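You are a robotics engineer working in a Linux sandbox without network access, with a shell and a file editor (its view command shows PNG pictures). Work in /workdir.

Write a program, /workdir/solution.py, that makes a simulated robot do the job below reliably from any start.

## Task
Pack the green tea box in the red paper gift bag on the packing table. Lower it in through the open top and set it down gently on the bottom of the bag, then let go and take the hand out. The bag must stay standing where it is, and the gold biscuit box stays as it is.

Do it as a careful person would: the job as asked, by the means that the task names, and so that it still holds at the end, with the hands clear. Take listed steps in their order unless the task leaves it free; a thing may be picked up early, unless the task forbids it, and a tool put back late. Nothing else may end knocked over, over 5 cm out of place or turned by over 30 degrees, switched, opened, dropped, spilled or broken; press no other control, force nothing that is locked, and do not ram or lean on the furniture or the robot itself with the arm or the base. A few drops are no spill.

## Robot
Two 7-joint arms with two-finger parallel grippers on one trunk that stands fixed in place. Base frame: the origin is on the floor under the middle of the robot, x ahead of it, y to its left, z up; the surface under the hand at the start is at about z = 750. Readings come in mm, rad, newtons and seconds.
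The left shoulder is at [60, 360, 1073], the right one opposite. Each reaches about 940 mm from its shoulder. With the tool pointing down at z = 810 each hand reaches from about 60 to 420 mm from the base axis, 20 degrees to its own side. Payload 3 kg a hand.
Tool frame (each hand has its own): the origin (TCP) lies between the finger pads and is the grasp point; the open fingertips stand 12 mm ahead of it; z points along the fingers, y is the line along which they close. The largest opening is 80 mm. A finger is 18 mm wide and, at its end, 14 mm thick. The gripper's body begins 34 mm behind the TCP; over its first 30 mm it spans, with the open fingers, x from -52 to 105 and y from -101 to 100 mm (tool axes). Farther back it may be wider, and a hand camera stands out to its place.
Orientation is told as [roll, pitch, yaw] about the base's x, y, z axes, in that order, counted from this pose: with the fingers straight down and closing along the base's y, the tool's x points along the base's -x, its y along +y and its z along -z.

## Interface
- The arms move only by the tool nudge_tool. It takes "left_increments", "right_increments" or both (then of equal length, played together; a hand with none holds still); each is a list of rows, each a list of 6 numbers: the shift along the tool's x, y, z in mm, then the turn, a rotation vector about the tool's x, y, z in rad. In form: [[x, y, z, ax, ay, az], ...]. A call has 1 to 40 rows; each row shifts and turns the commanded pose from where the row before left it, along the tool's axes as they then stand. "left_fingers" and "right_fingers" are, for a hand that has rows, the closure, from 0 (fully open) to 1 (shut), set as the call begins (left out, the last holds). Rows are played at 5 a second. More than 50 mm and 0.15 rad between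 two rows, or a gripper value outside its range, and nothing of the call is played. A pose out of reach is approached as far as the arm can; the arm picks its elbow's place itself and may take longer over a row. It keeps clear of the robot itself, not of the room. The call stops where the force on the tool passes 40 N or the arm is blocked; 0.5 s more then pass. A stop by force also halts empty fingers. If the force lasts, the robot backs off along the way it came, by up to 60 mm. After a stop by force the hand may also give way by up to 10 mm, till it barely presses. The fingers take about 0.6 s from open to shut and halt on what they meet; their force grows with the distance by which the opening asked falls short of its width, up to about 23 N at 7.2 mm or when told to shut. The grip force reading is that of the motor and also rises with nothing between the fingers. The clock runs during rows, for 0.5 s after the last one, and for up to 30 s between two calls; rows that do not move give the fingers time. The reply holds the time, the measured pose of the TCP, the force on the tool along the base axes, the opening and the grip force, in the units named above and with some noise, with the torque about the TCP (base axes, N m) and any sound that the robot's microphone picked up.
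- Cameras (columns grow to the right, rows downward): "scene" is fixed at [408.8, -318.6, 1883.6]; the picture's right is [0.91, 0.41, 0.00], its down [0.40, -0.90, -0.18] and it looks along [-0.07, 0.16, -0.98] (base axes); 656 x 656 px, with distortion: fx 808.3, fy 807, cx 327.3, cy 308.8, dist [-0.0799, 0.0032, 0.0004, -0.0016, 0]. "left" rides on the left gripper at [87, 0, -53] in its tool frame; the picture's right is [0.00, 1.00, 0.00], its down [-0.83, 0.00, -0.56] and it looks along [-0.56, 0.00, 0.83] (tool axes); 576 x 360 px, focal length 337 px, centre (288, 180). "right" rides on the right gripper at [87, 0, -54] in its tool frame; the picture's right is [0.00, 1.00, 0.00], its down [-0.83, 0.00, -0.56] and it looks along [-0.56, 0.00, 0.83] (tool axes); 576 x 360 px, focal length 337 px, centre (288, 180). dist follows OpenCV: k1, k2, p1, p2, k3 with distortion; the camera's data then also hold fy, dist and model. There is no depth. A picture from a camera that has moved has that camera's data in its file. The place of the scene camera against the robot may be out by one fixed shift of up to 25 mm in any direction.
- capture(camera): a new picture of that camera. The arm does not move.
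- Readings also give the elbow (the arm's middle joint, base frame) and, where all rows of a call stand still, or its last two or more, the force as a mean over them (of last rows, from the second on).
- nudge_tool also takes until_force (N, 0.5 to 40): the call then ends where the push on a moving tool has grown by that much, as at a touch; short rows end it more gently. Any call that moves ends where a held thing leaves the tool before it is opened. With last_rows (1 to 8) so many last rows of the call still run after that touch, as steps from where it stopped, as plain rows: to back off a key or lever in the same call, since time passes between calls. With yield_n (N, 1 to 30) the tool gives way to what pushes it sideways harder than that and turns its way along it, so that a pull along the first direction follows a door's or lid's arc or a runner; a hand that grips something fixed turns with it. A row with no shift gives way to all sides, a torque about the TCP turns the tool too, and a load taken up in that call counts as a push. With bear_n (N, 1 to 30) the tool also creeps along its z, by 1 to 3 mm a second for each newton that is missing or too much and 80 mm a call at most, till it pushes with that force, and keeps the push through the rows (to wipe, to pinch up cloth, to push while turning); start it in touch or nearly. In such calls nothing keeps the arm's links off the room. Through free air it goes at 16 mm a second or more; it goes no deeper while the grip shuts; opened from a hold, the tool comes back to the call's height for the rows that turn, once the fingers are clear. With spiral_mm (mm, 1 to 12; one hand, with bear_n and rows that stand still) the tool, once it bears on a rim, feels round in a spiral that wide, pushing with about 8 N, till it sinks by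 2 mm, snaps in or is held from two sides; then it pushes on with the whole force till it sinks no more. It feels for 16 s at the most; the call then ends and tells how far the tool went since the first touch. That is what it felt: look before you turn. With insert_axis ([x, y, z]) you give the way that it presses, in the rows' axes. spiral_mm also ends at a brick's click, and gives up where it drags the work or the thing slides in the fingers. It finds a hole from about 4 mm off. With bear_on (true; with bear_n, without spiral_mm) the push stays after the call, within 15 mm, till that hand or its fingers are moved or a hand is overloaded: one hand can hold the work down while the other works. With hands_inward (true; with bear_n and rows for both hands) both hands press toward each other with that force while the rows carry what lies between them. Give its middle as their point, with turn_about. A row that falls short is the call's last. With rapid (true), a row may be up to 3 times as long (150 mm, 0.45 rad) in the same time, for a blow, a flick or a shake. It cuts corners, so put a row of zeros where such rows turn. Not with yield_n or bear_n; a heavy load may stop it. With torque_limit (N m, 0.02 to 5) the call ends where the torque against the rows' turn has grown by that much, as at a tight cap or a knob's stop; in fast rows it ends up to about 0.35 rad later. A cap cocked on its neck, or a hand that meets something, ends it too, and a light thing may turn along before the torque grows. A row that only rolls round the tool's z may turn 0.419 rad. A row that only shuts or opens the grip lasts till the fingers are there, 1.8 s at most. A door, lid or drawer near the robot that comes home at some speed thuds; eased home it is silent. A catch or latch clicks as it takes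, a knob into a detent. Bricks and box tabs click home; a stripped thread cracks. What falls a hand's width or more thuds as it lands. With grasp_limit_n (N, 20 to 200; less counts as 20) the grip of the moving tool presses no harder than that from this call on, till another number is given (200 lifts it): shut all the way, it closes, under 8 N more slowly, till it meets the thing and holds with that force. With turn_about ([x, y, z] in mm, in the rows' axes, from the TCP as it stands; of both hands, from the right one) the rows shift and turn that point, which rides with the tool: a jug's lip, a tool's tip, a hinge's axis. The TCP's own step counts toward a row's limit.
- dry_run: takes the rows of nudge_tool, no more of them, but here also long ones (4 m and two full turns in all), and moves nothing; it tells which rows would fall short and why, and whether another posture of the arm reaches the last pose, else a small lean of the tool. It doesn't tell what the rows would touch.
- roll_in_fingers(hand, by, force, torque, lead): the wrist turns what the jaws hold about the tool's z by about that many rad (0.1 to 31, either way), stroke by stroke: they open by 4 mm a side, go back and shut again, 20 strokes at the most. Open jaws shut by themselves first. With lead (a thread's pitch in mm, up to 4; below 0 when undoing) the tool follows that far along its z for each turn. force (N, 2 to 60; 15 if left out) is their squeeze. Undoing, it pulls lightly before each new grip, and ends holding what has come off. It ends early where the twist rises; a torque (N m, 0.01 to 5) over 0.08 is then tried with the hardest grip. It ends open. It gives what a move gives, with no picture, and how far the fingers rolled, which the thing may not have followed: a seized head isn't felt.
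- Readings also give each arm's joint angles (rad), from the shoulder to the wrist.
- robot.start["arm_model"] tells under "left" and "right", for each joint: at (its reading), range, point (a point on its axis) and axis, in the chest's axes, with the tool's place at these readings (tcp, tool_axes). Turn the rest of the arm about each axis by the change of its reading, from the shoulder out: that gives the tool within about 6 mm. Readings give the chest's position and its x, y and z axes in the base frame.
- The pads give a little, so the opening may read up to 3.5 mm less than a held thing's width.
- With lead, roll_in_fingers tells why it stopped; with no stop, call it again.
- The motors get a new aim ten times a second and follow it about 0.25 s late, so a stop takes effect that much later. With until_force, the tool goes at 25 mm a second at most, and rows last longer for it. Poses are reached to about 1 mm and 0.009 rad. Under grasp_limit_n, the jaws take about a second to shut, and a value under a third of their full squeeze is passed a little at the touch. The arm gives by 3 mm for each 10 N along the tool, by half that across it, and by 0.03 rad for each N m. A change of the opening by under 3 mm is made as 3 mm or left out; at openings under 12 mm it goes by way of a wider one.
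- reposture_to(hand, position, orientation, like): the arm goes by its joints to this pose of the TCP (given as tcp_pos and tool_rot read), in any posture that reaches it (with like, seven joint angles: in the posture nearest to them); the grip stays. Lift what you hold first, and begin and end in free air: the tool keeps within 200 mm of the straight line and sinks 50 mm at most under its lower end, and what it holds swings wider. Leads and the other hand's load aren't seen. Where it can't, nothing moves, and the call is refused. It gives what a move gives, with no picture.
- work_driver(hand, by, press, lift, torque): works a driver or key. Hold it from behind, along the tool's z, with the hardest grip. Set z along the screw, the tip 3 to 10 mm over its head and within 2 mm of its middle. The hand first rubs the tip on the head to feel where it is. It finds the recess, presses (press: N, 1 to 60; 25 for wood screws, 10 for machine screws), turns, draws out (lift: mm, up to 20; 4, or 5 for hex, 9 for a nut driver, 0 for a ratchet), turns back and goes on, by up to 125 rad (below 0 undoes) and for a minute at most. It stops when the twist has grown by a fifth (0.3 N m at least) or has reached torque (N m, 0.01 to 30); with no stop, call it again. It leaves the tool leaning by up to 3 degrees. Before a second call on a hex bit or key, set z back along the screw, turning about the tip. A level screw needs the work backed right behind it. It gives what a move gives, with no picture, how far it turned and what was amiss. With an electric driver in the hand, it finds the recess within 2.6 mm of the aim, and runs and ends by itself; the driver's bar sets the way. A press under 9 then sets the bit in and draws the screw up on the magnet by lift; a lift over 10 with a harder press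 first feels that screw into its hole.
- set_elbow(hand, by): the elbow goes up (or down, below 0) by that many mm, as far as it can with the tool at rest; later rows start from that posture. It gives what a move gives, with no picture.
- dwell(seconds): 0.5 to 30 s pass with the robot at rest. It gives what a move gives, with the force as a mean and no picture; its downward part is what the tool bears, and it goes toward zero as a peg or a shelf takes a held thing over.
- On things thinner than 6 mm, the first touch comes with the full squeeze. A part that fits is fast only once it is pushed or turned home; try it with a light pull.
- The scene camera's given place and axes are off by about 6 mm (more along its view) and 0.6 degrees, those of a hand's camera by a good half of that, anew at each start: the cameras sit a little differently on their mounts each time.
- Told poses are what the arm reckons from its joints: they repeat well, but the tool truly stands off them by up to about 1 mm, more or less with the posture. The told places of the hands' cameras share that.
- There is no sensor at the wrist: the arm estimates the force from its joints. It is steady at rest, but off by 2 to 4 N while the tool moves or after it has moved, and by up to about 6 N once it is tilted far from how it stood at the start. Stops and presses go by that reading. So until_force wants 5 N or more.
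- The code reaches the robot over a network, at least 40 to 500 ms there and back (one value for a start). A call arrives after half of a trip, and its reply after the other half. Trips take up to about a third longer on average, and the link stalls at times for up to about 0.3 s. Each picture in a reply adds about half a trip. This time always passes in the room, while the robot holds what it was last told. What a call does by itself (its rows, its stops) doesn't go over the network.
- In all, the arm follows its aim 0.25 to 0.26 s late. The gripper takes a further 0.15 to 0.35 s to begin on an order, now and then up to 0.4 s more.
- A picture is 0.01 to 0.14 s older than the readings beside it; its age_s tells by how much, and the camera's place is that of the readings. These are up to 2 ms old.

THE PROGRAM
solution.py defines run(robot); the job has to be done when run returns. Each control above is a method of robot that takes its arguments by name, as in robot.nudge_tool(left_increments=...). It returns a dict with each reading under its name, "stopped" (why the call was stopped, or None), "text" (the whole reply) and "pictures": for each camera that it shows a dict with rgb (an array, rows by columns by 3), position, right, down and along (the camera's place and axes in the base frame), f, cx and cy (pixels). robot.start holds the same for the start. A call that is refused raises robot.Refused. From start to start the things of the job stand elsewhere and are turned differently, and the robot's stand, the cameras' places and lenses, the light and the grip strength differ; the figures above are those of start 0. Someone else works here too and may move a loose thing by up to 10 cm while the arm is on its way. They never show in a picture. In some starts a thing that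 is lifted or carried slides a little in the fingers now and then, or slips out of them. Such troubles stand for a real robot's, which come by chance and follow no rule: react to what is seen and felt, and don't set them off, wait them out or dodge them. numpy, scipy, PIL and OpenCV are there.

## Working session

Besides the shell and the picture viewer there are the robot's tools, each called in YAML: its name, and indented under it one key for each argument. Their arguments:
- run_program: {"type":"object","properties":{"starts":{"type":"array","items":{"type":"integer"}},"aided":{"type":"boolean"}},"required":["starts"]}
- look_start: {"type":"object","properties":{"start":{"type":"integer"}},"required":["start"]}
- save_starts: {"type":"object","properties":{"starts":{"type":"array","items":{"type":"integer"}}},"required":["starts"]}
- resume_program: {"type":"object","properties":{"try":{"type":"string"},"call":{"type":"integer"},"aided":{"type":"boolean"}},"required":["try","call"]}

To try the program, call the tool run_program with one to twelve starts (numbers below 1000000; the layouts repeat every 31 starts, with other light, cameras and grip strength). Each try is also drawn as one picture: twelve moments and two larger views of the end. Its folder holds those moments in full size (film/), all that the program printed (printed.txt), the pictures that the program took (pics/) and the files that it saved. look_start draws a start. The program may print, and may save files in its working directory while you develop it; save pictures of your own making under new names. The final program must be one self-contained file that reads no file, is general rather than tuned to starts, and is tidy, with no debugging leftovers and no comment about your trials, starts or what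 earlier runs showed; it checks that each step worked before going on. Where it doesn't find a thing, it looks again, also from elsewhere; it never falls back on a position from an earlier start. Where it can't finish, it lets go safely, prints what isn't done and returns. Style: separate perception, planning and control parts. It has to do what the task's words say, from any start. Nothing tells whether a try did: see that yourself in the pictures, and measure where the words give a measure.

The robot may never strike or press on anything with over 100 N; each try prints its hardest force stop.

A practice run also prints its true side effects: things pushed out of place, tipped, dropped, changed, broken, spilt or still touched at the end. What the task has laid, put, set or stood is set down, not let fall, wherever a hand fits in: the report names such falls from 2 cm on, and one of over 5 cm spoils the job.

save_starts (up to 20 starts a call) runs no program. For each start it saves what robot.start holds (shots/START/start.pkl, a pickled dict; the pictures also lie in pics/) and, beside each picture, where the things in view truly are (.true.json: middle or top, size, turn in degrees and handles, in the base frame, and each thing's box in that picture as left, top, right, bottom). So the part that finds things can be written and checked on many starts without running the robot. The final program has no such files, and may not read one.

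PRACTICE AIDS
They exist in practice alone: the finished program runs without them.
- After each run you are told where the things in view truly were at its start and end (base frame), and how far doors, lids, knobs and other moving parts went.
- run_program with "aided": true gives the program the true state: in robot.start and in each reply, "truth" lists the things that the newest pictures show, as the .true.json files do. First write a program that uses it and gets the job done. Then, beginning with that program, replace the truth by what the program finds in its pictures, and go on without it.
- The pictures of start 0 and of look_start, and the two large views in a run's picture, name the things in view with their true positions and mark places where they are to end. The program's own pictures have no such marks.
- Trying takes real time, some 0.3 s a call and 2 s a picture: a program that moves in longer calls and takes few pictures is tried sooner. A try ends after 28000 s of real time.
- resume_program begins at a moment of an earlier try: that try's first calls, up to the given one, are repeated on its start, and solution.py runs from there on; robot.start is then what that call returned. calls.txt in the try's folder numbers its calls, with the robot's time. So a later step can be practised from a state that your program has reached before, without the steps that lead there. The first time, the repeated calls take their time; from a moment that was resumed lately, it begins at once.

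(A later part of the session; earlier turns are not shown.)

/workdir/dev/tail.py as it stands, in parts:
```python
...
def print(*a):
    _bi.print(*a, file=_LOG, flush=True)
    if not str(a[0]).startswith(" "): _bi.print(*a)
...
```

```bash
cd /workdir; cat src/1_perception.py
```

```text
# ======================================================================================================
# Perception
# ======================================================================================================

MOUNT_SPREAD = np.array([2.0, 2.0, 4.0, 0.002, 0.002, 0.004])   # how far a camera may sit off its told place
FINGER_LINE = 0.22        # a hand camera sees its own fingers below this many focal lengths under the centre
GLOSS_SINE = 0.7          # an upright printed face mirrors the table unless it is seen more steeply than this
PAD_OUTLINE = np.array([[10, 0, 7.8], [10, 8.5, 7.8], [10, 8.5, -7], [10, 7.5, -7], [1, 7.5, -7]])
PAD_EDGES = ((0, 1), (1, 2), (3, 4))
WORKSPACE = ((100.0, 1200.0), (-1050.0, 1050.0))


class View:
    """One picture with its camera, and maps of the colours that matter."""

    def __init__(self, picture, on_hand, mount):
        self.origin = np.array(picture["position"], float)
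        self.axes = Rotation.from_matrix(np.column_stack([picture[k] for k in ("right", "down", "along")])).as_matrix()
        self.mount = mount
        self.lens = np.array([[picture["f"], 0, picture["cx"]],
                              [0, picture.get("fy", picture["f"]), picture["cy"]], [0, 0, 1]], float)
        self.distortion = np.array(picture.get("dist", np.zeros(5)), float)
        self.height, self.width = picture["rgb"].shape[:2]
        self.free_rows = min(self.height, int(picture["cy"] + FINGER_LINE * picture["f"])) if on_hand else self.height

        light = np.log(cv2.GaussianBlur(picture["rgb"].astype(np.float32), (0, 0), 0.7) + 4)
        self.brightness = light[..., 1]
        self.redness, self.blueness = light[..., 0] - light[..., 1], light[..., 2] - light[..., 1]
        wood = (np.abs(self.redness - 0.2) < 0.12) & (np.abs(self.blueness + 0.55) < 0.25)
        self.wood_blueness = float(np.median(self.blueness[wood])) if wood.sum() > 500 else -0.55
        self.magenta = self.redness + 0.5 * self.blueness
        vivid = np.clip(np.minimum(-self.magenta - 0.2, -self.redness + 0.05) / 0.4, 0, 1)
        in_glare = np.clip(np.minimum(-self.redness, 0.3 - self.blueness) / 0.25, 0, 1)
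        near_vivid = cv2.dilate(cv2.erode((vivid > 0.5).astype(np.uint8), np.ones((3, 3))), np.ones((63, 63)))
        self.green = np.maximum(vivid, in_glare * near_vivid)
        self.gold = (np.clip((self.wood_blueness - self.blueness - 0.12) / 0.36, 0, 1)
                     * np.clip((0.65 - self.redness) / 0.2, 0, 1) * np.clip((self.redness + 0.05) / 0.15, 0, 1))
        self.red = (self.redness > 0.5) & (self.magenta > 0.2)
        self.paper = (self.blueness > -0.42) & (np.abs(self.redness - 0.03) < 0.15)
        self.warmth = np.clip(self.redness - 0.3 * self.blueness, 0, 0.9)

    def mounted(self, mount):
        view = copy(self)
        view.mount = mount
        return view

    def frame(self, mount=None):
        """The camera's origin and axes, corrected for how it sits on its mount."""
        mount = self.mount if mount is None else mount
        return self.origin + self.axes @ mount[:3], self.axes @ turn_matrix(mount[3:])

    def project(self, points, mount=None):
        """Pixels of points; far outside the picture for what is behind or beside the camera."""
        origin, axes = self.frame(mount)
        local = (points - origin) @ axes
        x, y = np.clip(local[:, :2] / np.maximum(local[:, 2:], 1.0), -50, 50).T
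        k1, k2, p1, p2, k3 = self.distortion
        r = np.minimum(x * x + y * y, 1.0)
        scale = 1 + r * (k1 + r * (k2 + r * k3))
        near = r < 1.0
        u = x * scale + near * (2 * p1 * x * y + p2 * (r + 2 * x * x))
        v = y * scale + near * (2 * p2 * x * y + p1 * (r + 2 * y * y))
        return np.column_stack([u, v]) * np.diag(self.lens)[:2] + self.lens[:2, 2] - 0.5

    def on_level(self, pixels, z):
        """Where the rays of the pixels meet the level z."""
        origin, axes = self.frame()
        flat = cv2.undistortPoints(np.reshape(pixels, (-1, 1, 2)) + 0.5, self.lens, self.distortion)[:, 0]
        rays = np.column_stack([flat, np.ones(len(flat))]) @ axes.T
        return origin + rays * ((z - origin[2]) / np.minimum(rays[:, 2:], -1e-3))

    def shows(self, pixels, margin=0.0, rows=None):
        limit = np.array([self.width, rows or self.free_rows]) - 1 - margin
        return np.all((pixels >= margin) & (pixels <= limit), axis=-1)

    @staticmethod
    def sample(image, pixels):
        return map_coordinates(np.asarray(image, np.float32), [pixels[..., 1], pixels[..., 0]], order=1, mode="nearest")


def in_workspace(point):
    return all(low < value < high for value, (low, high) in zip(point, WORKSPACE))


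def level_grid(cell, z, border=0.0):
    """Points all over the workspace at that height, by x and y."""
    xs, ys = (np.arange(low - border, high + border, cell) for low, high in WORKSPACE)
    return np.stack(np.meshgrid(xs, ys, [z], indexing="ij"), axis=-1)[:, :, 0]


# ---- Fitting outlines to edges -----------------------------------------------------------------------

@dataclass
class Outline:
    """Samples on the edges of a model, each a weighted mean of the model's vertices."""
    weights: np.ndarray
    pixels: np.ndarray
    normals: np.ndarray

    @staticmethod
    def of(view, vertices, edges, count):
        """Sample each edge (from, to, a point on its inner side) count(from, to) times; the normals point outward."""
        weights, tangents, insides = [np.zeros((0, len(vertices)))], [np.zeros((0, 3))], [np.zeros((0, 3))]
        for a, b, inside in edges:
            share = np.linspace(0, 1, 2 * count(a, b) + 1)[1::2]
            rows = np.zeros((len(share), len(vertices)))
            rows[:, a], rows[:, b] = 1 - share, share
            weights.append(rows)
            tangents.append(np.tile(vertices[b] - vertices[a], (len(share), 1)))
            insides.append(np.tile(inside, (len(share), 1)))
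        weights, tangents, insides = np.vstack(weights), np.vstack(tangents), np.vstack(insides)
        points = weights @ vertices
        pixels = view.project(points)
        normals = (view.project(points + 0.01 * tangents) - pixels)[:, ::-1] * [1, -1]
        normals /= np.linalg.norm(normals, axis=1, keepdims=True) + 1e-9
        inward = view.project(points + 0.01 * (insides - points)) - pixels
        normals *= -np.sign(np.sum(normals * inward, axis=1, keepdims=True))
        return Outline(weights, pixels, normals)

    def select(self, keep):
        return Outline(self.weights[keep], self.pixels[keep], self.normals[keep])

    def snapped(self, image, reach, least_step):
        """The samples moved along their normals to where the image rises most; those without an edge go."""
        offsets = np.arange(-reach - 2, reach + 2.1, 0.5)
        line = self.pixels[:, None] + offsets[:, None] * self.normals[:, None]
        beside = self.normals[:, None, ::-1] * [1, -1]
        profile = sum(View.sample(image, line + k * beside) for k in (-1, 0, 1)) / 3
        step, offsets = profile[:, 6:] - profile[:, :-6], offsets[3:-3]
        best = np.argmax((step * (1 - 0.3 * np.abs(offsets) / reach))[:, 1:-1], axis=1) + 1
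        before, peak, after = (step[np.arange(len(best)), best + k] for k in (-1, 0, 1))
        fraction = np.clip(0.25 * (after - before) / np.maximum(2 * peak - before - after, 1e-6), -0.5, 0.5)
        pixels = self.pixels + (offsets[best] + fraction)[:, None] * self.normals
        return Outline(self.weights, pixels, self.normals).select(peak > least_step)

    def misfit(self, view, vertices, mount=None):
        return np.sum((view.project(self.weights @ vertices, mount) - self.pixels) * self.normals, axis=1)


def robust(misfit, scale):
    """Residuals whose squares grow only slowly beyond scale."""
    return np.sign(misfit) * scale * np.sqrt(np.log1p((misfit / scale) ** 2))


def solve(residuals, start, spread):
    """Least squares for a correction that is expected to stay within spread of zero."""
    def with_prior(scaled):
        return np.concatenate([residuals(scaled * spread), scaled])

    return least_squares(with_prior, start / spread, method="lm", max_nfev=400).x * spread


# ---- The hand camera's place on its mount ------------------------------------------------------------

def fit_mount(view, tool, opening):
    """The correction to a hand camera's told place that puts the black finger pads where it sees them, or None."""
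    pad = PAD_OUTLINE + [0, opening / 2, 0]
    pads = [tool.point + (pad * [1, side, 1]) @ tool.axes.T for side in (1, -1)]
    vertices = np.vstack(pads)
    edges = [(len(pad) * k + a, len(pad) * k + b, pads[k].mean(axis=0)) for k in (0, 1) for a, b in PAD_EDGES]
    outline = Outline.of(view, vertices, edges, lambda a, b: 12)

    def contrast(mount):
        pixels = view.project(outline.weights @ vertices, mount)
        outside, inside = (view.sample(view.brightness, pixels + k * outline.normals) for k in (4, -4))
        return np.clip(outside - inside, -0.7, 0.7).sum()

    across, along = np.arange(-7.5, 8, 1.5), np.arange(-12, 13, 3)
    mount = max((np.array([*shift, 0, 0, 0]) for shift in product(across, across, along)), key=contrast)
    for reach in (6, 4, 3):
        outline = Outline.of(view.mounted(mount), vertices, edges, lambda a, b: 12)
        found = outline.select(view.shows(outline.pixels, 3, view.height)).snapped(view.brightness, reach, 0.2)
        mount = solve(lambda x: robust(found.misfit(view, vertices, x), reach / 4), mount, MOUNT_SPREAD)
    return mount if np.sum(np.abs(found.misfit(view, vertices, mount)) < 1.0) > 36 else None


# ---- Boxes -------------------------------------------------------------------------------------------

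def faces_shown(view, block):
    """By corner and axis, whether that face is in sight, and whether it shows the box's colour for sure."""
    eye, size = (view.frame()[0] - block.centre) @ block.axes, np.array(block.size)
    ahead = 2 * Block.SIGNS * eye - size / 2
    glossy = (size == size.min()) & (np.abs(block.axes[2]) < 0.7)
    return ahead > 0, ahead > glossy * GLOSS_SINE * np.linalg.norm(eye)


def silhouette(view, block):
    """The edges of a box that bound its colour in the picture."""
    (in_sight, coloured), corners, edges = faces_shown(view, block), block.corners, []
    for a, (axis, step) in product(range(8), enumerate((4, 2, 1))):
        faces = [other for other in range(3) if other != axis and in_sight[a, other]]
        if not a & step and len(faces) == 1 and coloured[a, faces[0]]:
            edges.append((a, a + step, corners[coloured[:, faces[0]]].mean(axis=0)))
    pixels = view.project(corners)
    counts = np.clip(cdist(pixels, pixels) / 3, 1, 120).astype(int)
    return Outline.of(view, corners, edges, lambda a, b: counts[a, b])


def fit_block(view, colour, make_block, spread, reaches, rows=None):
    """Fit make_block(x) to the border of a colour; gives the block and how many samples were (matched, in view)."""
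    x = np.zeros(len(spread))
    for reach in reaches:
        outline = silhouette(view, make_block(x))
        outline = outline.select(view.shows(outline.pixels, 3, rows))
        edges = outline.snapped(-colour, reach, 0.25)
        if len(edges.pixels) < 10:
            return make_block(x), 0, len(outline.pixels)
        x = solve(lambda y: robust(edges.misfit(view, make_block(y).corners), reach / 3), x, np.array(spread))
    block = make_block(x)
    return block, int(np.sum(np.abs(edges.misfit(view, block.corners)) < reaches[-1] / 2)), len(outline.pixels)


def drawn(view, block, faces):
    """The mask of where the picture would show those faces, each given as a choice of corners."""
    mask = np.zeros((view.height, view.width), np.uint8)
    corners = np.round(view.project(block.corners) * 8).astype(np.int32)
    for face in faces:
        if face.any():
            cv2.fillConvexPoly(mask, cv2.convexHull(corners[face]), 1, shift=3)
    return mask[:view.free_rows] > 0


def overlap(view, block, blob):
    """How well a box and a patch of its colour cover each other, from 0 to 1."""
    coloured, whole = drawn(view, block, faces_shown(view, block)[1].T), drawn(view, block, [np.ones(8, bool)])
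    blob = blob[:view.free_rows]
    return np.sum(whole & blob) / max(np.sum(coloured | blob), 1)


def colour_blobs(view, colour):
    """The patches of a colour that could be a box within reach, as (mask, middle pixel), the largest first."""
    mask = cv2.morphologyEx((colour > 0.5).astype(np.uint8), cv2.MORPH_OPEN, np.ones((3, 3)))
    mask = cv2.morphologyEx(mask, cv2.MORPH_CLOSE, np.ones((5, 5)))
    mask[view.free_rows:] = 0
    count, labels, stats, middles = cv2.connectedComponentsWithStats(mask)
    blobs = []
    for i in sorted(range(1, count), key=lambda i: -stats[i, cv2.CC_STAT_AREA]):
        place = view.on_level(middles[i], TABLE_Z + 70)[0]
        area = stats[i, cv2.CC_STAT_AREA] * (np.linalg.norm(place - view.origin) / view.lens[0, 0]) ** 2
        if in_workspace(place) and 1200 < area < 60000:
            blobs.append((labels == i, middles[i]))
    return blobs[:4]


@dataclass
class Sighting:
    block: Block
    match: float      # 0 to 1: how well the cuboid explains the picture
    whole: bool       # all of it lies in the picture


def sight_box(view, colour, sizes):
    """The best explanation of a colour in the picture by a box resting on the table, or None."""
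    sightings = []
    for (blob, middle), size in product(colour_blobs(view, colour), sizes):
        places = view.on_level(np.array([middle, middle]), TABLE_Z + size[2] * np.array([[0.6], [0.9]]))
        guesses = [Block.resting(place, yaw, size) for place in places for yaw in np.arange(0, np.pi, np.pi / 18)]
        for guess in sorted(guesses, key=lambda block: -overlap(view, block, blob))[:2]:
            sighting = refit_box(view, colour, guess)
            sighting.match = (sighting.match + overlap(view, sighting.block, blob)) / 2
            sightings.append(sighting)
    return max(sightings, key=lambda s: s.match, default=None)


def sight_tea(view):
    return sight_box(view, view.green, (UPRIGHT, ON_SIDE, FLAT))


def sight_gold(view):
    """Depending on the light, the gold box is much or only a little yellower than the wood."""
    sightings = (sight_box(view, np.minimum(gain * view.gold, 1), (UPRIGHT,)) for gain in (1.0, 1.6))
    return max(filter(None, sightings), key=lambda sighting: sighting.match, default=None)


def best_box(sightings, least_match):
    """The box of the best sighting that is good enough, or None; one that is cut off counts for less."""
    good = [sighting for sighting in sightings if sighting and sighting.match > least_match]
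    return max(good, key=lambda sighting: sighting.match + 0.3 * sighting.whole).block if good else None


def refit_box(view, colour, guess, reaches=(10, 6, 3)):
    """Fit the place and turn of a resting box, starting from a guess."""
    def moved(x):
        return Block.resting(guess.centre[:2] + x[:2], guess.yaw + x[2], guess.size)

    block, matched, in_view = fit_block(view, colour, moved, (20.0, 20.0, 0.3), reaches)
    return Sighting(block, matched / max(in_view, 30), bool(view.shows(view.project(block.corners), 2).all()))


def fills_picture(view):
    """Whether the tea box is so near that hardly anything shows beside it; its nearest edge may then look black."""
    return np.mean((view.green > 0.5) | (view.brightness < 2.8)) > 0.88


def sight_held_box(view, tool, expected):
    """The box between the fingers, in the tool's frame, or None; it can only slide and swing in their plane."""
    def moved(x):
        swing = turn_matrix([0, x[3], 0])
        return Block(swing @ expected.centre + x[:3], swing @ expected.axes, expected.size).carried_by(tool)

    spread, reaches = (10.0, 3.0, 10.0, 0.2), (90, 60, 40, 20, 10, 6)
    block, matched, in_view = fit_block(view, view.green, moved, spread, reaches, view.height)
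    seen = matched > max(0.5 * in_view, 30) or (in_view < 60 and fills_picture(view))
    return block.seen_from(tool) if seen else None


# ---- The bag -----------------------------------------------------------------------------------------

def guess_bag(view):
    """Search the level of the rim for a red line round a pale inside; gives (score, bag)."""
    cell, half = 6.0, 36
    grid = level_grid(cell, RIM_Z, 200.0)
    pixels = view.project(grid.reshape(-1, 3))
    seen = view.shows(pixels)

    ridge = cv2.morphologyEx(view.redness, cv2.MORPH_TOPHAT, np.ones((7, 7))) > 0.15
    red = (view.red | (ridge & (view.redness > 0.28))).astype(np.uint8)
    border = cv2.dilate(red, np.ones((7, 7))) & cv2.dilate(view.paper.astype(np.uint8), np.ones((9, 9)))
    line, inside = ((view.sample(image, pixels) * seen).reshape(grid.shape[:2]).astype(np.float32)
                    for image in (border, view.paper - 0.7 - view.red))
    line = cv2.GaussianBlur(cv2.dilate(line, np.ones((2, 2)), anchor=(0, 0)), (0, 0), 0.8)

    best = (-np.inf, None)
    for yaw in np.arange(0, np.pi, np.pi / 45):
        corners = np.round((RIM_OUTLINE @ yaw_matrix(yaw)[:2, :2].T / cell + half)[:, ::-1]).astype(np.int32)
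        ring, area = np.zeros((2, 2 * half + 1, 2 * half + 1), np.float32)
        cv2.polylines(ring, [corners], True, 1)
        cv2.fillPoly(area, [corners], 1)
        score = cv2.filter2D(line, -1, ring / ring.sum()) + 0.6 * cv2.filter2D(inside, -1, area / area.sum())
        if score.max() > best[0]:
            centre = grid[np.unravel_index(np.argmax(score), score.shape)]
            best = (float(score.max()), Bag(centre, yaw if direction(yaw + np.pi / 2) @ centre > 0 else yaw - np.pi))
    return best


@dataclass
class RimFit:
    bag: Bag
    match: float      # the share of the rim in view that was found where the fit has it
    length: float     # how much of the rim was found there
    ends: float       # how much of that lies on the folded ends, which fix the place along the bag


def fit_rim(view, guess, reaches=(14, 9, 5, 3), spacing=5.0):
    """Fit the bag's place to the line where its lining ends, starting from a guess."""
    def moved(x):
        return Bag(guess.centre + [x[0], x[1], 0], guess.yaw + x[2])

    hidden = cv2.dilate((view.green > 0.5).astype(np.uint8), np.ones((9, 9)))
    x = np.zeros(3)
    for reach in reaches:
        rim = moved(x).rim
        edges = [(i, (i + 1) % len(rim), rim.mean(axis=0)) for i in range(len(rim))]
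        outline = Outline.of(view, rim, edges, lambda a, b: round(np.linalg.norm(rim[a] - rim[b]) / spacing))
        outline = outline.select(view.shows(outline.pixels, 4) & (view.sample(hidden, outline.pixels) < 0.5))
        found = outline.snapped(view.warmth, reach, 0.1)
        if len(found.pixels) < 10:
            return RimFit(guess, 0.0, 0.0, 0.0)
        x = solve(lambda y: robust(found.misfit(view, moved(y).rim), reach / 3), x, np.array([30.0, 30.0, 0.2]))
    good = np.abs(found.misfit(view, moved(x).rim)) < 2.5
    on_ends = found.weights @ (np.abs(RIM_OUTLINE[:, 1]) < 60) > 0
    return RimFit(moved(x), good.sum() / len(outline.pixels), spacing * good.sum(), spacing * np.sum(good & on_ends))


def shows_in_place(view, bag):
    """Whether the little of the rim that a close picture shows, a piece of an end among it, lies where it should."""
    fit = fit_rim(view, bag, (20, 12, 6, 4), 1.5)
    return fit.match > 0.85 and fit.ends > 5 and displacement(fit.bag, bag, 100.0) < 10


# ---- The table ---------------------------------------------------------------------------------------

def plain_wood(view):
    """The mask of where a picture shows the table's wood, smooth and of the same hue as round about."""
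    wood = (view.redness > 0.05) & (view.redness < 0.45) & (np.abs(view.blueness - view.wood_blueness) < 0.3)
    smooth = cv2.morphologyEx(view.brightness, cv2.MORPH_GRADIENT, np.ones((3, 3))) < 0.3
    hue = np.clip(128 + 400 * cv2.GaussianBlur(view.magenta, (0, 0), 2), 0, 255).astype(np.uint8)
    other_wood = cv2.morphologyEx(cv2.subtract(hue, cv2.medianBlur(hue, 71)), cv2.MORPH_OPEN, np.ones((9, 9))) > 18
    return cv2.erode((wood & smooth & ~other_wood).astype(np.uint8), np.ones((3, 3)))


class Clutter:
    """What may lie round the tea box: the space, as high as small things get, that no picture sees through."""
    CELL, LEVELS = 5.0, TABLE_Z + np.array([0.0, 20.0, 35.0, 55.0, 85.0])

    def __init__(self, views, tea):
        grid = level_grid(self.CELL, TABLE_Z)
        points, woods = grid.reshape(-1, 3), [plain_wood(view) for view in views]
        self.corner, self.rooms = grid[0, 0, :2], []
        free = (tea.distance(points) < 20.0).reshape(grid.shape[:2]).astype(np.uint8)
        for level in self.LEVELS[:-1]:
            for view, wood in zip(views, woods):
                pixels = view.project(points + (level - TABLE_Z) * UP)
                free |= (view.shows(pixels) & (view.sample(wood, pixels) > 0.5)).reshape(free.shape)
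            free = cv2.morphologyEx(free, cv2.MORPH_CLOSE, np.ones((3, 3)))
            free = cv2.morphologyEx(free, cv2.MORPH_OPEN, np.ones((5, 5)))
            patches = cv2.connectedComponents(free, connectivity=4)[1]
            free = (patches == patches.flat[np.argmin(tea.distance(points + UP))]).astype(np.uint8)
            self.rooms.append(self.CELL * cv2.distanceTransform(free, cv2.DIST_L2, 5))

    def distance(self, points):
        cells = (points[:, :2] - self.corner).T / self.CELL
        return np.min([np.hypot(map_coordinates(room, cells, order=1), np.maximum(points[:, 2] - top, 0))
                       for room, top in zip(self.rooms, self.LEVELS[1:])], axis=0)
```

```bash
cd /workdir; for f in 0_head 1_perception 2_planning 3_control 4_job; do echo "=== $f"; diff dev/src_v12/$f.py src/$f.py; done | cut -c1-170
```

```text
=== 0_head
=== 1_perception
=== 2_planning
10c10
< FLOORS = (TABLE_Z + 20.0, TABLE_Z + 150.0, TRAVEL_Z)    # a load goes no higher than it has to
---
> FLOORS = (TABLE_Z + 20.0, TABLE_Z + 50.0, TABLE_Z + 150.0, TRAVEL_Z)    # a load goes no higher than it has to
24,25c24,29
< # A box that is lost on the way up comes down about where the leaning fingers point, and tumbles on from there.
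< FALL_BEHIND, FALL_ROOMS = 110.0, (150.0, 90.0)
---
> # A box that is lost on the way comes down about where the leaning fingers point, and may tumble on to either side.
> FALL_SPOTS = np.array(list(product((-25, -110, -110), (-125, -60, 0, 60, 125), (0,))), float)   # ahead of the TCP, aside
> FALL_WAYS = (0.0, 0.0, 70.0, 140.0)           # how far the hand may have gone towards the bag by then
> 
> # What it costs, in terms of that risk, to shift the box first: as such, for each mm, and over something low.
> SHIFT_COST, SHIFT_COST_PER_MM, HOP_COST = 0.02, 1e-4, 0.05
87a92,95
> def room_at(points, obstacles):
>     return np.min([obstacle.distance(points) for obstacle in obstacles], axis=0)
> 
> 
399a408,413
> def pose_to_put(load, place, heading, lean):
>     """A pose that has the load's middle over that place."""
>     pose = Pose(np.zeros(3), heading, lean)
>     return pose.shifted(at_height(place - load.carried_by(pose).centre, TABLE_Z))
> 
> 
461,464c475,486
< def room_to_fall(grip, scene):
<     """The bare table round the spot where the box would come down if that grip lost it on the way up."""
<     spot = at_height(scene.tea.centre, TABLE_Z) - FALL_BEHIND * direction(grip.on(scene.tea).heading)
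<     return gap_to(as_spheres([spot]), scene.bystanders)
---
> def fall_risk(way, scene):
>     """How likely the box is to miss the bare table, were it lost high up on that way of the hand."""
>     gone = np.array([flat_distance(pose.point, way[0].point) for pose in way])
>     poses = (way[np.argmin(np.abs(gone - distance))] for distance in FALL_WAYS)
>     spots = np.vstack([at_height(pose.point, TABLE_Z) + FALL_SPOTS @ yaw_matrix(pose.heading).T for pose in poses])
>     return np.mean(np.interp(room_at(spots, scene.bystanders), (20.0, 80.0), (1.0, 0.0)))
> 
> 
> def rough_fall_risk(box, scene):
>     """The risk on the straight way to the bag, with the camera over the end to which the box's yaw points."""
>     pose, over_bag = packing_grips(box)[0].on(box), Entry(1, 0.0, 0.0).waypoints(scene.bag)[0]
>     return fall_risk([pose] + pose.steps_to(over_bag.raised_to(pose.point[2]), 50.0, np.pi), scene)
480a503
>     risk: float
519a543,550
> def is_in_free_line(places, scene, floor):
>     """For each place, whether the box could go straight there from where it is, just above that floor."""
>     half_width = UPRIGHT[1] / 2
>     lines = np.linspace(at_height(scene.tea.centre, TABLE_Z), places, 15) + (floor + half_width - TABLE_Z) * UP
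>     rooms = room_at(lines.reshape(-1, 3), scene.bystanders).reshape(lines.shape[:2])
>     return rooms.min(axis=0) > np.minimum(rooms[0] - 5.0, half_width + AMPLE)
> 
> 
564,565c595,596
<     def __init__(self, stances, packers, fall_room=None):
<         self.stances, self.packers, self.fall_room = stances, packers, fall_room
---
>     def __init__(self, stances, packers):
>         self.stances = stances
567c598
<         self.readiness = {}
---
>         self.onward_steps = {}
570,579c601,604
<         """Ways that leave the box room to fall come first; if wary, it is even shifted for the sake of that room."""
<         planners = [StepPlanner(self.stances, self.packers, room) for room in FALL_ROOMS] + [self]
<         if scene.tea.size == FLAT:
<             plans = [self.tipping, self.dragging]
<         elif scene.tea.size == ON_SIDE:
<             plans = [planner.standing_up for planner in planners] + [self.shifting, self.dragging]
<         elif wary:
<             plans = [plan for planner in planners for plan in (planner.packing, planner.shifting)]
<         else:
<             plans = [planner.packing for planner in planners] + [planner.shifting for planner in planners]
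---
>         """If wary, an upright box is also shifted just to give it more room to fall."""
>         plans = {FLAT: [self.tipping, self.dragging],
>                  ON_SIDE: [self.standing_up_in_safety, self.standing_up, self.shifting, self.dragging],
>                  UPRIGHT: [self.shifting_to_safety] * wary + [self.packing, self.shifting]}[scene.tea.size]
582,589c607,608
<     def roomy_grips(self, scene, spare=0.0):
<         """The grips for packing that leave the room to fall that is asked for, the widest and roomiest first."""
<         rooms = {grip: room_to_fall(grip, scene) for grip in packing_grips(scene.tea)}
<         grips = [grip for grip in rooms if not self.fall_room or rooms[grip] > self.fall_room + spare]
<         return sorted(grips, key=lambda grip: (-grip.opening, -rooms[grip]))
< 
<     def is_ready(self, scene):
<         """Whether the box could be taken on from there with room to spare."""
---
>     def onward(self, scene):
>         """The step that would take the box on from there with room to spare, or None."""
591,594c610,613
<         if place not in self.readiness:
<             onward = {FLAT: self.tipping, ON_SIDE: self.standing_up, UPRIGHT: self.packing}[scene.tea.size]
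<             self.readiness[place] = bool(onward(scene, AMPLE + 5))
<         return self.readiness[place]
---
>         if place not in self.onward_steps:
>             plan = {FLAT: self.tipping, ON_SIDE: self.standing_up, UPRIGHT: self.packing}[scene.tea.size]
>             self.onward_steps[place] = plan(scene, AMPLE + 5)
>         return self.onward_steps[place]
601c620
<         room = np.min([thing.distance(places) for thing in scene.bystanders], axis=0) - np.hypot(*size[:2]) / 2
---
>         room = room_at(places, scene.bystanders) - np.hypot(*size[:2]) / 2
607,608c626,627
<     def packing(self, scene, margin):
<         for stance, grip in product(self.packing_stances, self.roomy_grips(scene)):
---
>     def packing_with(self, grips, scene, margin):
>         for stance, grip in product(self.packing_stances, grips):
611,612c630,632
<             if lift and plan_packing(lift.end, scene):
<                 return Pack(pick, lift)
---
>             packing = lift and plan_packing(lift.end, scene)
>             if packing:
>                 return Pack(pick, lift, fall_risk([passing.pose for passing in packing.carry.stances], scene))
614a635,640
>     def packing(self, scene, margin):
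>         """Take the box by that one of its upper corners which leaves it more room to fall."""
>         grips = packing_grips(scene.tea)
>         packs = (self.packing_with(grips[corner::2], scene, margin) for corner in (0, 1))
>         return min(filter(None, packs), key=lambda pack: pack.risk, default=None)
> 
624c650
<         places = self.free_places(scene, size, self.packing_stances)[:240 if self.fall_room else 60]
---
>         places = self.free_places(scene, size, self.packing_stances)[:60]
628,629c654
<             pose = Pose(np.zeros(3), loaded.pose.heading + np.radians(swing), lean)
<             pose = pose.shifted(place - at_height(loaded.load.carried_by(pose).centre, 0))
---
>             pose = pose_to_put(loaded.load, place, loaded.pose.heading + np.radians(swing), lean)
631,632c656,657
<             grips = self.roomy_grips(after, 15.0) if size == UPRIGHT else list(dict(standing_grips(after.tea)))
<             if (grips and (size != scene.tea.size or displacement(after.tea, scene.tea, 65.0) > 20.0)
---
>             grips = packing_grips(after.tea) if size == UPRIGHT else dict(standing_grips(after.tea))
>             if ((size != scene.tea.size or displacement(after.tea, scene.tea, 65.0) > 20.0)
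640,641c665
<         floors = FLOORS[:1] if self.fall_room else FLOORS
<         for floor, same_choices in zip(floors, tee(choices, len(floors))):
---
>         for floor, same_choices in zip(FLOORS, tee(choices, len(FLOORS))):
644c668,694
<                 if carry and self.is_ready(after):
---
>                 if carry and self.onward(after):
>                     return Move(pick, carry)
>         return None
> 
>     def safer_places(self, scene, most_risk):
>         """The upright box at places from which packing costs less than that risk, the shift included; the best first."""
>         places = self.free_places(scene, UPRIGHT, self.packing_stances)
>         places = places[is_in_free_line(places, scene, FLOORS[1])]
>         hops = HOP_COST * ~is_in_free_line(places, scene, FLOORS[0])
>         yaws = scene.tea.yaw + np.radians(np.arange(0, 360, 30))
>         efforts = {Block.resting(place, yaw, UPRIGHT): hop + SHIFT_COST_PER_MM * flat_distance(place, scene.tea.centre)
>                    for (place, hop), yaw in product(zip(places, hops), yaws)}
>         rough = {box: effort + rough_fall_risk(box, scene) for box, effort in efforts.items()}
>         likely = sorted((box for box in rough if rough[box] < most_risk), key=rough.get)[:400]
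>         packs = ((box, self.onward(replace(scene, tea=box))) for box in likely)
>         costs = dict(islice(((box, efforts[box] + pack.risk) for box, pack in packs if pack), 40))
>         return sorted((box for box in costs if costs[box] < most_risk), key=costs.get)
> 
>     def moving_to_safety(self, grips, scene, margin, most_risk):
>         picks = list(self.picks(grips, scene, margin))
>         flips = (0.0,) if scene.tea.size == UPRIGHT else (0.0, np.pi)
>         for box in self.safer_places(scene, most_risk) if picks else ():
>             for floor, (pick, lean), flip in product(FLOORS[:2], picks, flips):
>                 heading = pick.loaded.pose.heading + wrap(box.yaw - pick.loaded.pose.heading, np.pi) + flip
>                 pose = pose_to_put(pick.loaded.load, box.centre, heading, lean)
>                 carry = plan_put(pick.loaded, pose, scene.bystanders, AMPLE, floor)
>                 if carry:
650a701,705
>     def shifting_to_safety(self, scene, margin):
>         pack = self.packing(scene, margin)
>         most_risk = pack.risk - SHIFT_COST if pack else np.inf
>         return self.moving_to_safety(shifting_grips(scene.tea), scene, margin, most_risk)
> 
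653a709,711
>     def standing_up_in_safety(self, scene, margin):
>         return self.moving_to_safety(standing_grips(scene.tea), scene, margin, np.inf)
> 
690c748
<                 if self.is_ready(replace(scene, tea=goal)):
---
>                 if self.onward(replace(scene, tea=goal)):
694c752
<         targets = list(islice((goal for goal in indirect if self.is_ready(replace(scene, tea=goal))), 6))
---
>         targets = list(islice((goal for goal in indirect if self.onward(replace(scene, tea=goal))), 6))
=== 3_control
=== 4_job
5c5
< MOST_ROUNDS, MOST_SETBACKS_IN_A_ROW = 60, 6
---
> MOST_ROUNDS, MOST_SETBACKS_IN_A_ROW, MOST_SHIFTS_FOR_ROOM = 80, 6, 2
21a22
>         self.looked_round = False       # since the last setback
23c24
<         self.wary = False               # the box has slipped, and has not been shifted to a safer place since
---
>         self.shifts = 0                 # of the upright box since it last slipped
264,265c265
<         if self.scene.tea.size == UPRIGHT:
<             self.wary = False
---
>         self.shifts += self.scene.tea.size == UPRIGHT
291c291
<         """Plan; if nothing can be done, see more of the table round the tea box and beside the bag, and plan again."""
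---
>         """See the table round the tea box and plan; if nothing can be done, see more of it and plan again."""
293c293
<         round_tea = [(tea.centre + 180 * direction(bearing), ALL_ROUND, 450.0) for bearing in ALL_ROUND]
---
>         round_tea = [(tea.centre + 220 * direction(bearing), ALL_ROUND, 480.0) for bearing in ALL_ROUND]
295c295,297
<         for looks in ([], round_tea + beside_bag):
---
>         stages = ([], round_tea + beside_bag) if self.looked_round else (round_tea, beside_bag)
>         self.looked_round = True
>         for looks in stages:
300c302,303
<             step = self.packers and StepPlanner(self.stances(), self.packers).next_step(self.scene, self.wary)
---
>             planner = StepPlanner(self.stances(), self.packers)
>             step = self.packers and planner.next_step(self.scene, wary=self.shifts < MOST_SHIFTS_FOR_ROOM)
330,333d332
<             except Slip as slip:
<                 print(f"Setback: {slip}.")
<                 self.scene.tea = Block.resting(slip.place, 0.0, UPRIGHT)
<                 self.wary, self.table_views = True, []
336c335,339
<                 setbacks, self.table_views = setbacks + 1, []
---
>                 self.table_views, self.looked_round = [], False
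>                 if isinstance(setback, Slip):
>                     self.scene.tea, self.shifts = Block.resting(setback.place, 0.0, UPRIGHT), 0
>                 else:
>                     setbacks += 1
```

```bash
cd /workdir; grep -n -i "fall\|slip\|slid\|lost\|FLOOR\|PACE" dev/solution_final_v12.py | cut -c1-170; cat dev/slips.py | head -50; ls runs | tail -40 | tr '\n' ' '
```

```text
181:        return np.linspace(self.rim, np.roll(self.rim, -1, axis=0), 8, endpoint=False).reshape(-1, 3)
205:WORKSPACE = ((100.0, 1200.0), (-1050.0, 1050.0))
276:def in_workspace(point):
277:    return all(low < value < high for value, (low, high) in zip(point, WORKSPACE))
281:    """Points all over the workspace at that height, by x and y."""
282:    xs, ys = (np.arange(low - border, high + border, cell) for low, high in WORKSPACE)
300:            share = np.linspace(0, 1, 2 * count(a, b) + 1)[1::2]
435:        if in_workspace(place) and 1200 < area < 60000:
491:    """The box between the fingers, in the tool's frame, or None; it can only slide and swing in their plane."""
578:    """What may lie round the tea box: the space, as high as small things get, that no picture sees through."""
611:FLOORS = (TABLE_Z + 20.0, TABLE_Z + 150.0, TRAVEL_Z)    # a load goes no higher than it has to
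612:SLIDE_FLOOR = TABLE_Z + 35.0        # lower down, a load that has slid in the fingers may meet the table
625:# A box that is lost on the way up comes down about where the leaning fingers point, and tumbles on from there.
626:FALL_BEHIND, FALL_ROOMS = 110.0, (150.0, 90.0)
651:BOX_EDGES = np.array([p for p in product(np.linspace(-0.5, 0.5, 5), repeat=3) if np.sum(np.abs(p) == 0.5) > 1])
759:        upper_arm = np.linspace(points[0], points[2], 4)[1:]
760:        forearm = np.linspace(points[3], wrist, 5)[:-1] + np.outer([0, 0.2, 0.6, 0.9], bulge)
789:    def above(self, pose, floor=TRAVEL_Z):
790:        """That pose, raised as far as hand and load need to be above the floor."""
791:        return pose.shifted(max(floor - lowest(self.tool_spheres(pose)), 0) * UP)
854:def plan_travel(stance, goal, obstacles, margin=AMPLE, floor=TRAVEL_Z):
855:    """Up to the floor, over and down to the goal, turning whichever way round the wrist allows."""
856:    start, end = stance.above(stance.pose, floor), stance.above(goal, floor)
861:    swings = [short] + [short - np.copysign(2 * np.pi, short)] * (floor >= TRAVEL_Z)
864:                for share in np.linspace(0, 1, 7)]
865:        motion = follow(stance, [stance.above(pose, floor) for pose in over] + [goal])
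916:    """The shortest motion that takes the idle arm out of the space that the busy one is going to sweep.
961:    """The space that the open hand needs between a pose and its stand-off."""
962:    return np.vstack([hand_spheres(pose.backed(back), opening) for back in np.linspace(0, STAND_OFF, 7)])
1007:def plan_put(stance, pose, obstacles, margin, floor):
1012:    motion = plan_travel(stance, stance.above(resting, min(floor, SLIDE_FLOOR)), obstacles, margin, floor)
1062:def room_to_fall(grip, scene):
1063:    """The bare table round the spot where the box would come down if that grip lost it on the way up."""
1064:    spot = at_height(scene.tea.centre, TABLE_Z) - FALL_BEHIND * direction(grip.on(scene.tea).heading)
1101:    """Slide the box over the table under the fingertips."""
1144:def sliding_path(box, goal):
1147:            for share in np.linspace(0, 1, 9)]
1150:def can_slide(box, goal, obstacles):
1154:    gaps = (gap_to(edge_spheres(block), obstacles) for block in sliding_path(box, goal))
1165:    def __init__(self, stances, packers, fall_room=None):
1166:        self.stances, self.packers, self.fall_room = stances, packers, fall_room
1171:        """Ways that leave the box room to fall come first; if wary, it is even shifted for the sake of that room."""
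1172:        planners = [StepPlanner(self.stances, self.packers, room) for room in FALL_ROOMS] + [self]
1184:        """The grips for packing that leave the room to fall that is asked for, the widest and roomiest first."""
1185:        rooms = {grip: room_to_fall(grip, scene) for grip in packing_grips(scene.tea)}
1186:        grips = [grip for grip in rooms if not self.fall_room or rooms[grip] > self.fall_room + spare]
1225:        places = self.free_places(scene, size, self.packing_stances)[:240 if self.fall_room else 60]
1241:        floors = FLOORS[:1] if self.fall_room else FLOORS
1242:        for floor, same_choices in zip(floors, tee(choices, len(floors))):
1244:                carry = plan_put(pick.loaded, pose, scene.bystanders, AMPLE, floor)
1284:        """Where the box could slide: to where it can be taken on, else one slide short of that, else to more room."""
1289:            if can_slide(box, goal, obstacles):
1296:        stopovers = (goal for goal in direct if any(can_slide(goal, target, obstacles) for target in targets))
1308:                way = [pose.going_with(scene.tea, box) for box in sliding_path(scene.tea, goal)]
1332:EMPTY_PACE, LOADED_PACE, GENTLE_PACE = (40.0, 0.13), (25.0, 0.08), (12.0, 0.06)
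1333:TIP_PACE, DRAG_PACE, CAREFUL_PACE, TOUCH_PACE = (5.0, 0.06), (2.5, 0.025), (5.0, 0.03), (1.5, 0.03)
1340:class Slip(Setback):
1342:        super().__init__("the box slipped out of the fingers")
1387:                raise Slip(self.tool(holder).point)
1403:    def play(self, hand, waypoints, pace, **options):
1407:            poses += poses[-1].steps_to(waypoint, *pace)
1421:    def move(self, hand, waypoints, pace=None, **options):
1422:        stopped = self.play(hand, waypoints, pace or (LOADED_PACE if self.loads[hand] else EMPTY_PACE), **options)
1427:        self.move(hand, waypoints, CAREFUL_PACE, until_force=GUARD_FORCE)
1430:        self.move(hand, [self.pose(hand).backed(distance)], LOADED_PACE)
1447:        """Lower the load until it stands at the table's height; it may have slid down in the fingers by slack."""
1450:            stopped = self.play(hand, [resting.shifted(-6 * UP)], TOUCH_PACE, until_force=TOUCH_FORCE)
1479:        self.wary = False               # the box has slipped, and has not been shifted to a safer place since
1622:    def travel(self, motion, *then, pace=None):
1625:        self.body.move(motion.hand, motion.waypoints, pace)
1651:            body.move(hand, [pose.backed(STAND_OFF)], GENTLE_PACE)
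1660:        motion = first_of(plan_put(stance, pose, self.scene.bystanders, margin, floor)
1661:                          for pose in level for margins in MARGINS for floor in FLOORS for margin in margins) or planned
1664:        self.travel(replace(motion, start=stance), pace=GENTLE_PACE)
1707:        body.move(hand, step.lift.waypoints[:1], GENTLE_PACE)
1732:        self.body.move(hand, way[1:], TIP_PACE)
1736:        """Bear on the box and slide it; if the fingertips catch on the way, the next step begins from there."""
1739:        if not body.play(hand, [way[0].backed(-8.0)], TOUCH_PACE, until_force=TOUCH_FORCE):
1742:        body.play(hand, way[1:-1], DRAG_PACE, bear_n=DRAG_FORCE)
1744:        body.play(hand, [body.pose(hand).shifted(STAND_OFF * UP)], LOADED_PACE)
1786:            except Slip as slip:
1787:                print(f"Setback: {slip}.")
1788:                self.scene.tea = Block.resting(slip.place, 0.0, UPRIGHT)
import re,glob,numpy as np
np.set_printoptions(suppress=True,precision=0,linewidth=200)
T=re.compile(r'  t(\d+) ([lr]) (\d+)r \[([^\]]*)\] hd(-?\d+) ln(-?\d+) w([\d.]+)(.*)')
S=re.compile(r'    sight_box: tea \[([^\]]*)\] y(-?[\d.]+) m([\d.]+) (True|False)')
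out=[];picks=[]
for f in sorted(glob.glob('runs/0[2-5]*/log.txt')):
    run=int(f[5:8])
    if run<29 or run in (32,33,34,35,36,37,39,40,41,46,48): continue
    L=open(f).read().split('\n'); step=None; grasp=None; last=None; mine=[]
    for i,l in enumerate(L):
        if re.match(r'(Pack|Move|Tip|Drag) ',l): step=l; grasp=None
        m=T.match(l)
        if m:
            d=dict(t=int(m[1]),h=m[2],n=int(m[3]),p=np.array(m[4].split(),float),hd=int(m[5]),ln=int(m[6]),w=float(m[7]),rest=m[8])
            if grasp is None and step and step[:4] in('Pack','Move') and abs(d['w']-44.2)<1 and d['n']==5: grasp=d; mine.append([f[5:17],step[:9],None]); path=[]
            if grasp and d['h']==grasp['h']: last=d; path.append(d['p'])
            tl=d['t']
        if 'slipped' in l and grasp:
            for l2 in L[i:]:
                s=S.match(l2)
                if s and float(s[3])>0.8 and s[4]=='True': break
            else: continue
            c=np.array(s[1].split(),float); a=np.radians(last['hd']); v=c-last['p']
            al=v[0]*np.cos(a)+v[1]*np.sin(a); ac=-v[0]*np.sin(a)+v[1]*np.cos(a)
            mine[-1][2]=tl-grasp['t']
            out.append((step[:9],f[5:17],tl-grasp['t'],last['p'][2]-grasp['p'][2],np.hypot(*(last['p']-grasp['p'])[:2]),last['w'],al,ac,np.hypot(*(c-grasp['p'])[:2]),c[2]-750,(float(s[2])-last['hd']+90)%180-90))
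            grasp=None; step=None
    picks+=[mine]
print('step run dt rise flat w | along across dist h yaw')
for o in sorted(out,key=lambda o:(o[0],o[3],o[4])): print(o[0],o[1],*[f'{x:5.0f}' for x in o[2:]])
for m in picks:
    if any(x[2] is not None for x in m): print(m[0][0],' '.join(x[1][0]+x[1][6:].strip()+('' if x[2] is None else f'!{x[2]}') for x in m))
print(len(picks))
049_start169 050_start131 050_start148 050_start152 050_start153 050_start167 050_start169 051_start170 051_start171 051_start172 051_start173 051_start174 051_start175 051_start176 051_start177 051_start178 051_start179 051_start180 051_start181 052_start180 053_start182 053_start183 053_start184 053_start185 053_start186 053_start187 053_start188 053_start189 053_start190 053_start191 053_start192 053_start193 054_start0 054_start13 054_start27 054_start28 054_start29 054_start3 054_start7 054_start9 
```

```bash
cd /workdir; cp -r src dev/src_v13_dropped; cp dev/src_v12/*.py src/; cp dev/solution_final_v12.py solution.py; cat dev/ed.py; ls shots | tr '\n' ' '; echo; ls shots/0 shots/0/pics; python3 - <<'E'
import json,glob
for f in sorted(glob.glob('shots/0/pics/*.true.json'))[:3]:
    print(f); print(open(f).read()[:1800])
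E
ls runs/053_start182; cat dev/tail.py
```

```text
def sub(p,a,b):
    s=open(p).read(); assert s.count(a)==1,(p,a,s.count(a)); open(p,'w').write(s.replace(a,b))
def between(p,a,b,new):
    s=open(p).read(); i=s.index(a); j=s.index(b,i) if b else len(s); open(p,'w').write(s[:i]+new+s[j:])
H,V,P,C,J='src/0_head.py','src/1_perception.py','src/2_planning.py','src/3_control.py','src/4_job.py'
0 1 10 11 12 13 14 146 147 148 149 15 150 151 152 153 154 155 156 157 158 159 16 160 161 162 163 164 165 166 167 168 169 17 18 19 2 20 21 22 23 24 25 26 27 28 29 3 30 31 32 33 34 35 36 37 38 39 4 5 6 7 8 9 
shots/0:
pics
start.pkl

shots/0/pics:
000_left.json
000_left.png
000_left.true.json
000_right.json
000_right.png
000_right.true.json
000_scene.json
000_scene.png
000_scene.true.json
shots/0/pics/000_left.true.json
{"time_s": 0.0, "things": [{"name": "tea box", "centre": [333.0, -70.0, 815.0], "size": [90.0, 45.0, 130.0], "yaw": -90.0, "tilt": 0, "foot_top_z": [750.0, 880.0], "box": [247, 1, 315, 48]}, {"name": "red gift bag", "centre": [501.0, -350.0, 883.0], "corners": [[580.0, -174.0, 750.0], [440.0, -166.0, 750.0], [420.0, -526.0, 750.0], [560.0, -534.0, 750.0]], "top_z": 1051.0, "box": [0, 66, 237, 254]}, {"name": "red cord", "centre": [437.0, -346.0, 1009.0], "corners": [[432.0, -286.0, 1015.0], [427.0, -289.0, 1031.0], [421.0, -402.0, 1031.0], [426.0, -406.0, 1015.0]], "top_z": 1053.0, "box": [0, 140, 101, 166]}]}
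shots/0/pics/000_right.true.json
{"time_s": 0.0, "things": [{"name": "tea box", "centre": [333.0, -70.0, 815.0], "size": [90.0, 45.0, 130.0], "yaw": -90.0, "tilt": 0, "foot_top_z": [750.0, 880.0]}, {"name": "red gift bag", "centre": [501.0, -350.0, 883.0], "corners": [[580.0, -174.0, 750.0], [440.0, -166.0, 750.0], [420.0, -526.0, 750.0], [560.0, -534.0, 750.0]], "top_z": 1051.0, "box": [252, 10, 576, 193]}, {"name": "red cord", "centre": [437.0, -346.0, 1009.0], "corners": [[432.0, -286.0, 1015.0], [427.0, -289.0, 1031.0], [421.0, -402.0, 1031.0], [426.0, -406.0, 1015.0]], "top_z": 1053.0, "box": [368, 54, 491, 85]}]}
shots/0/pics/000_scene.true.json
{"time_s": 0.0, "things": [{"name": "tea box", "centre": [333.0, -70.0, 815.0], "size": [90.0, 45.0, 130.0], "yaw": -90.0, "tilt": 0, "foot_top_z": [750.0, 880.0], "box": [329, 214, 388, 305]}, {"name": "red gift bag", "centre": [501.0, -350.0, 883.0], "corners": [[580.0, -174.0, 750.0], [440.0, -166.0, 750.0], [420.0, -526.0, 750.0], [560.0, -534.0, 750.0]], "top_z": 1051.0, "box": [295, 324, 542, 662]}, {"name": "red cord", "centre": [437.0, -346.0, 1009.0], "corners": [[432.0, -286.0, 1015.0], [427.0, -289.0, 1031.0], [421.0, -402.0, 1031.0], [426.0, -406.0, 1015.0]], "top_z": 1053.0, "box": [310, 427, 375, 532]}]}
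calls.txt
film
film.png
pics
printed.txt
solution.py


# ---------------- development tail ----------------
import pickle as _pickle, time as _time
np.set_printoptions(suppress=True, linewidth=200, precision=1)
_PICS = []
import builtins as _bi
_LOG = open("log.txt", "w")
def print(*a):
    _bi.print(*a, file=_LOG, flush=True)
    if not str(a[0]).startswith(" "): _bi.print(*a)
def _truth(reply):
    t = reply.get("truth")
    if not t: return ""
    out = []
    for x in (t["things"] if isinstance(t, dict) else t):
        if x["name"] == "tea box": out.append(f"tea {x.get('centre')} y{x.get('yaw')} t{x.get('tilt')}")
        if x["name"] == "red gift bag": out.append(f"bag {np.mean(x['corners'], axis=0) if 'corners' in x else x.get('centre')} top {x.get('top_z')}")
    return " TRUE " + "; ".join(out)
_nudge = Body.nudge
def nudge(self, hand, rows, **o):
    try: return _nudge(self, hand, rows, **o)
    finally:
        r = self.readings; p = self.pose(hand)
        print(f"  t{r['time']:.0f} {hand[0]} {len(rows)}r {p.point} hd{np.degrees(wrap(p.heading)):.0f} ln{np.degrees(p.lean):.0f} w{r[hand+'_gripper_width']} F{r[hand+'_wrist_force']} q{np.round(r[hand+'_joint angles'],2).tolist()}", (r['stopped'] or '')[:110], ('TEXT ' + ' | '.join(l for l in r['text'].split('\n') if not l.startswith(('left_', 'right_', 'chest', 'time')))[:400]) if any(k in r['text'] for k in ('short', 'reach', 'sound', 'heard', 'thud', 'block')) else '')
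Body.nudge = nudge
def picture(self, camera):
    r = self.robot.capture(camera=camera); p = dict(r["pictures"][camera])
    print(f"  pic{len(_PICS)} {camera}{_truth(r)}")
    _PICS.append(dict(p, cam=camera, state={k: v for k, v in self.readings.items() if k not in ('pictures', 'text', 'truth')}, truth=r.get("truth")))
    return p
Body.picture = picture
def _log(name, show):
    f = globals()[name]
    def g(*a, **k):
        r = f(*a, **k); print(f"    {name}:", show(r, *a)); return r
    globals()[name] = g
_b = lambda b: f"{b.centre} y{np.degrees(wrap(b.yaw, np.pi)):.1f}"
_log("fit_rim", lambda r, *a: f"{_b(r.bag)} m{r.match:.2f} len{r.length:.0f} ends{r.ends:.0f}")
_log("sight_box", lambda r, v, c, s: r and f"{'tea' if len(s) > 1 else 'gold'} {_b(r.block)} m{r.match:.2f} {r.whole}")
_log("sight_held_box", lambda r, v, t, e: r and f"d{r.centre - e.centre} swing{np.degrees(turn_vector(r.axes @ e.axes.T)[1]):.1f}")
_log("fit_mount", lambda r, *a: r if r is None else r[:3])
_log("plan_giving_way", lambda r, *a: r and r.end.pose.point)
_refit = refit_box
def refit_box(v, c, g, *a):
    r = _refit(v, c, g, *a)
    if a: print(f"    refit: {_b(r.block)} m{r.match:.2f}")
    return r
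_hover = Job.hover_over_bag
def hover(self, hand):
    p = plan_packing(self.body.stance(hand), self.scene)
    if p: print(f"    entry side {p.entry.side} tw{np.degrees(p.entry.twist):.0f} ease{np.degrees(p.entry.ease):.0f} rim{p.rim_gap:.1f} q{np.round(p.descent.end.joints, 2).tolist()}")
    return _hover(self, hand)
Job.hover_over_bag = hover
_choose = Job.choose_step
def choose(self):
    t0 = _time.process_time(); st = _choose(self)
    if not isinstance(st, (Tip, Drag)): _PICS.append(dict(rooms=[r.astype(np.uint8) for r in np.clip(self.scene.clutter.rooms, 0, 255)], tea=self.scene.tea.centre, scene={k: getattr(self.scene, k) and vars(getattr(self.scene, k)) for k in ('bag', 'tea', 'gold')}, state={k: v for k, v in self.body.readings.items() if k not in ('pictures', 'text', 'truth')}, end=(st.carry if isinstance(st, Move) else st.lift).end.pose.point, hd=(st.carry if isinstance(st, Move) else st.lift).end.pose.heading))
    if isinstance(st, (Tip, Drag)): print(f"{type(st).__name__} {st.stroke.hand[0]} gap{gap_to(st.stroke.spheres, self.scene.bystanders):.0f} ln{np.degrees(st.stroke.end.pose.lean):.0f} {_b(self.scene.tea)} to {_b(st.after)}")
    else:
        g = st.pick.grip
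        print(f"{type(st).__name__} h{self.scene.tea.size[2]:.0f} {st.pick.approach.hand[0]} ln{np.degrees(g.lean):.0f} o{g.offset:.0f} w{g.opening:.0f} gap{gap_to(st.pick.descent.spheres, self.scene.bystanders):.0f}" + (f" to {st.carry.end.pose.point[:2]} hd{np.degrees(wrap(st.carry.end.pose.heading)):.0f} up{lowest(st.carry.stances[len(st.carry.stances) // 2].spheres) - TABLE_Z:.0f}" if isinstance(st, Move) else f" risk{st.risk:.2f}") + f" shifts{self.shifts} views{len(self.table_views)} cpu{_time.process_time() - t0:.0f}")
    return st
Job.choose_step = choose
_assume = Body.assume
def assume(self, st):
    h = st.chain.hand; q = self.joints(h); _assume(self, st)
    if np.abs(st.joints - q).max() > 0.1: print(f"  reposture {h} {np.round(q, 2).tolist()} -> {np.round(self.joints(h), 2).tolist()} asked {np.round(st.joints, 2).tolist()} t{self.readings['time']}")
Body.assume = assume
def run(robot):
    try: Job(robot).run()
    finally: _pickle.dump(_PICS, open("pics.pkl", "wb"))
```

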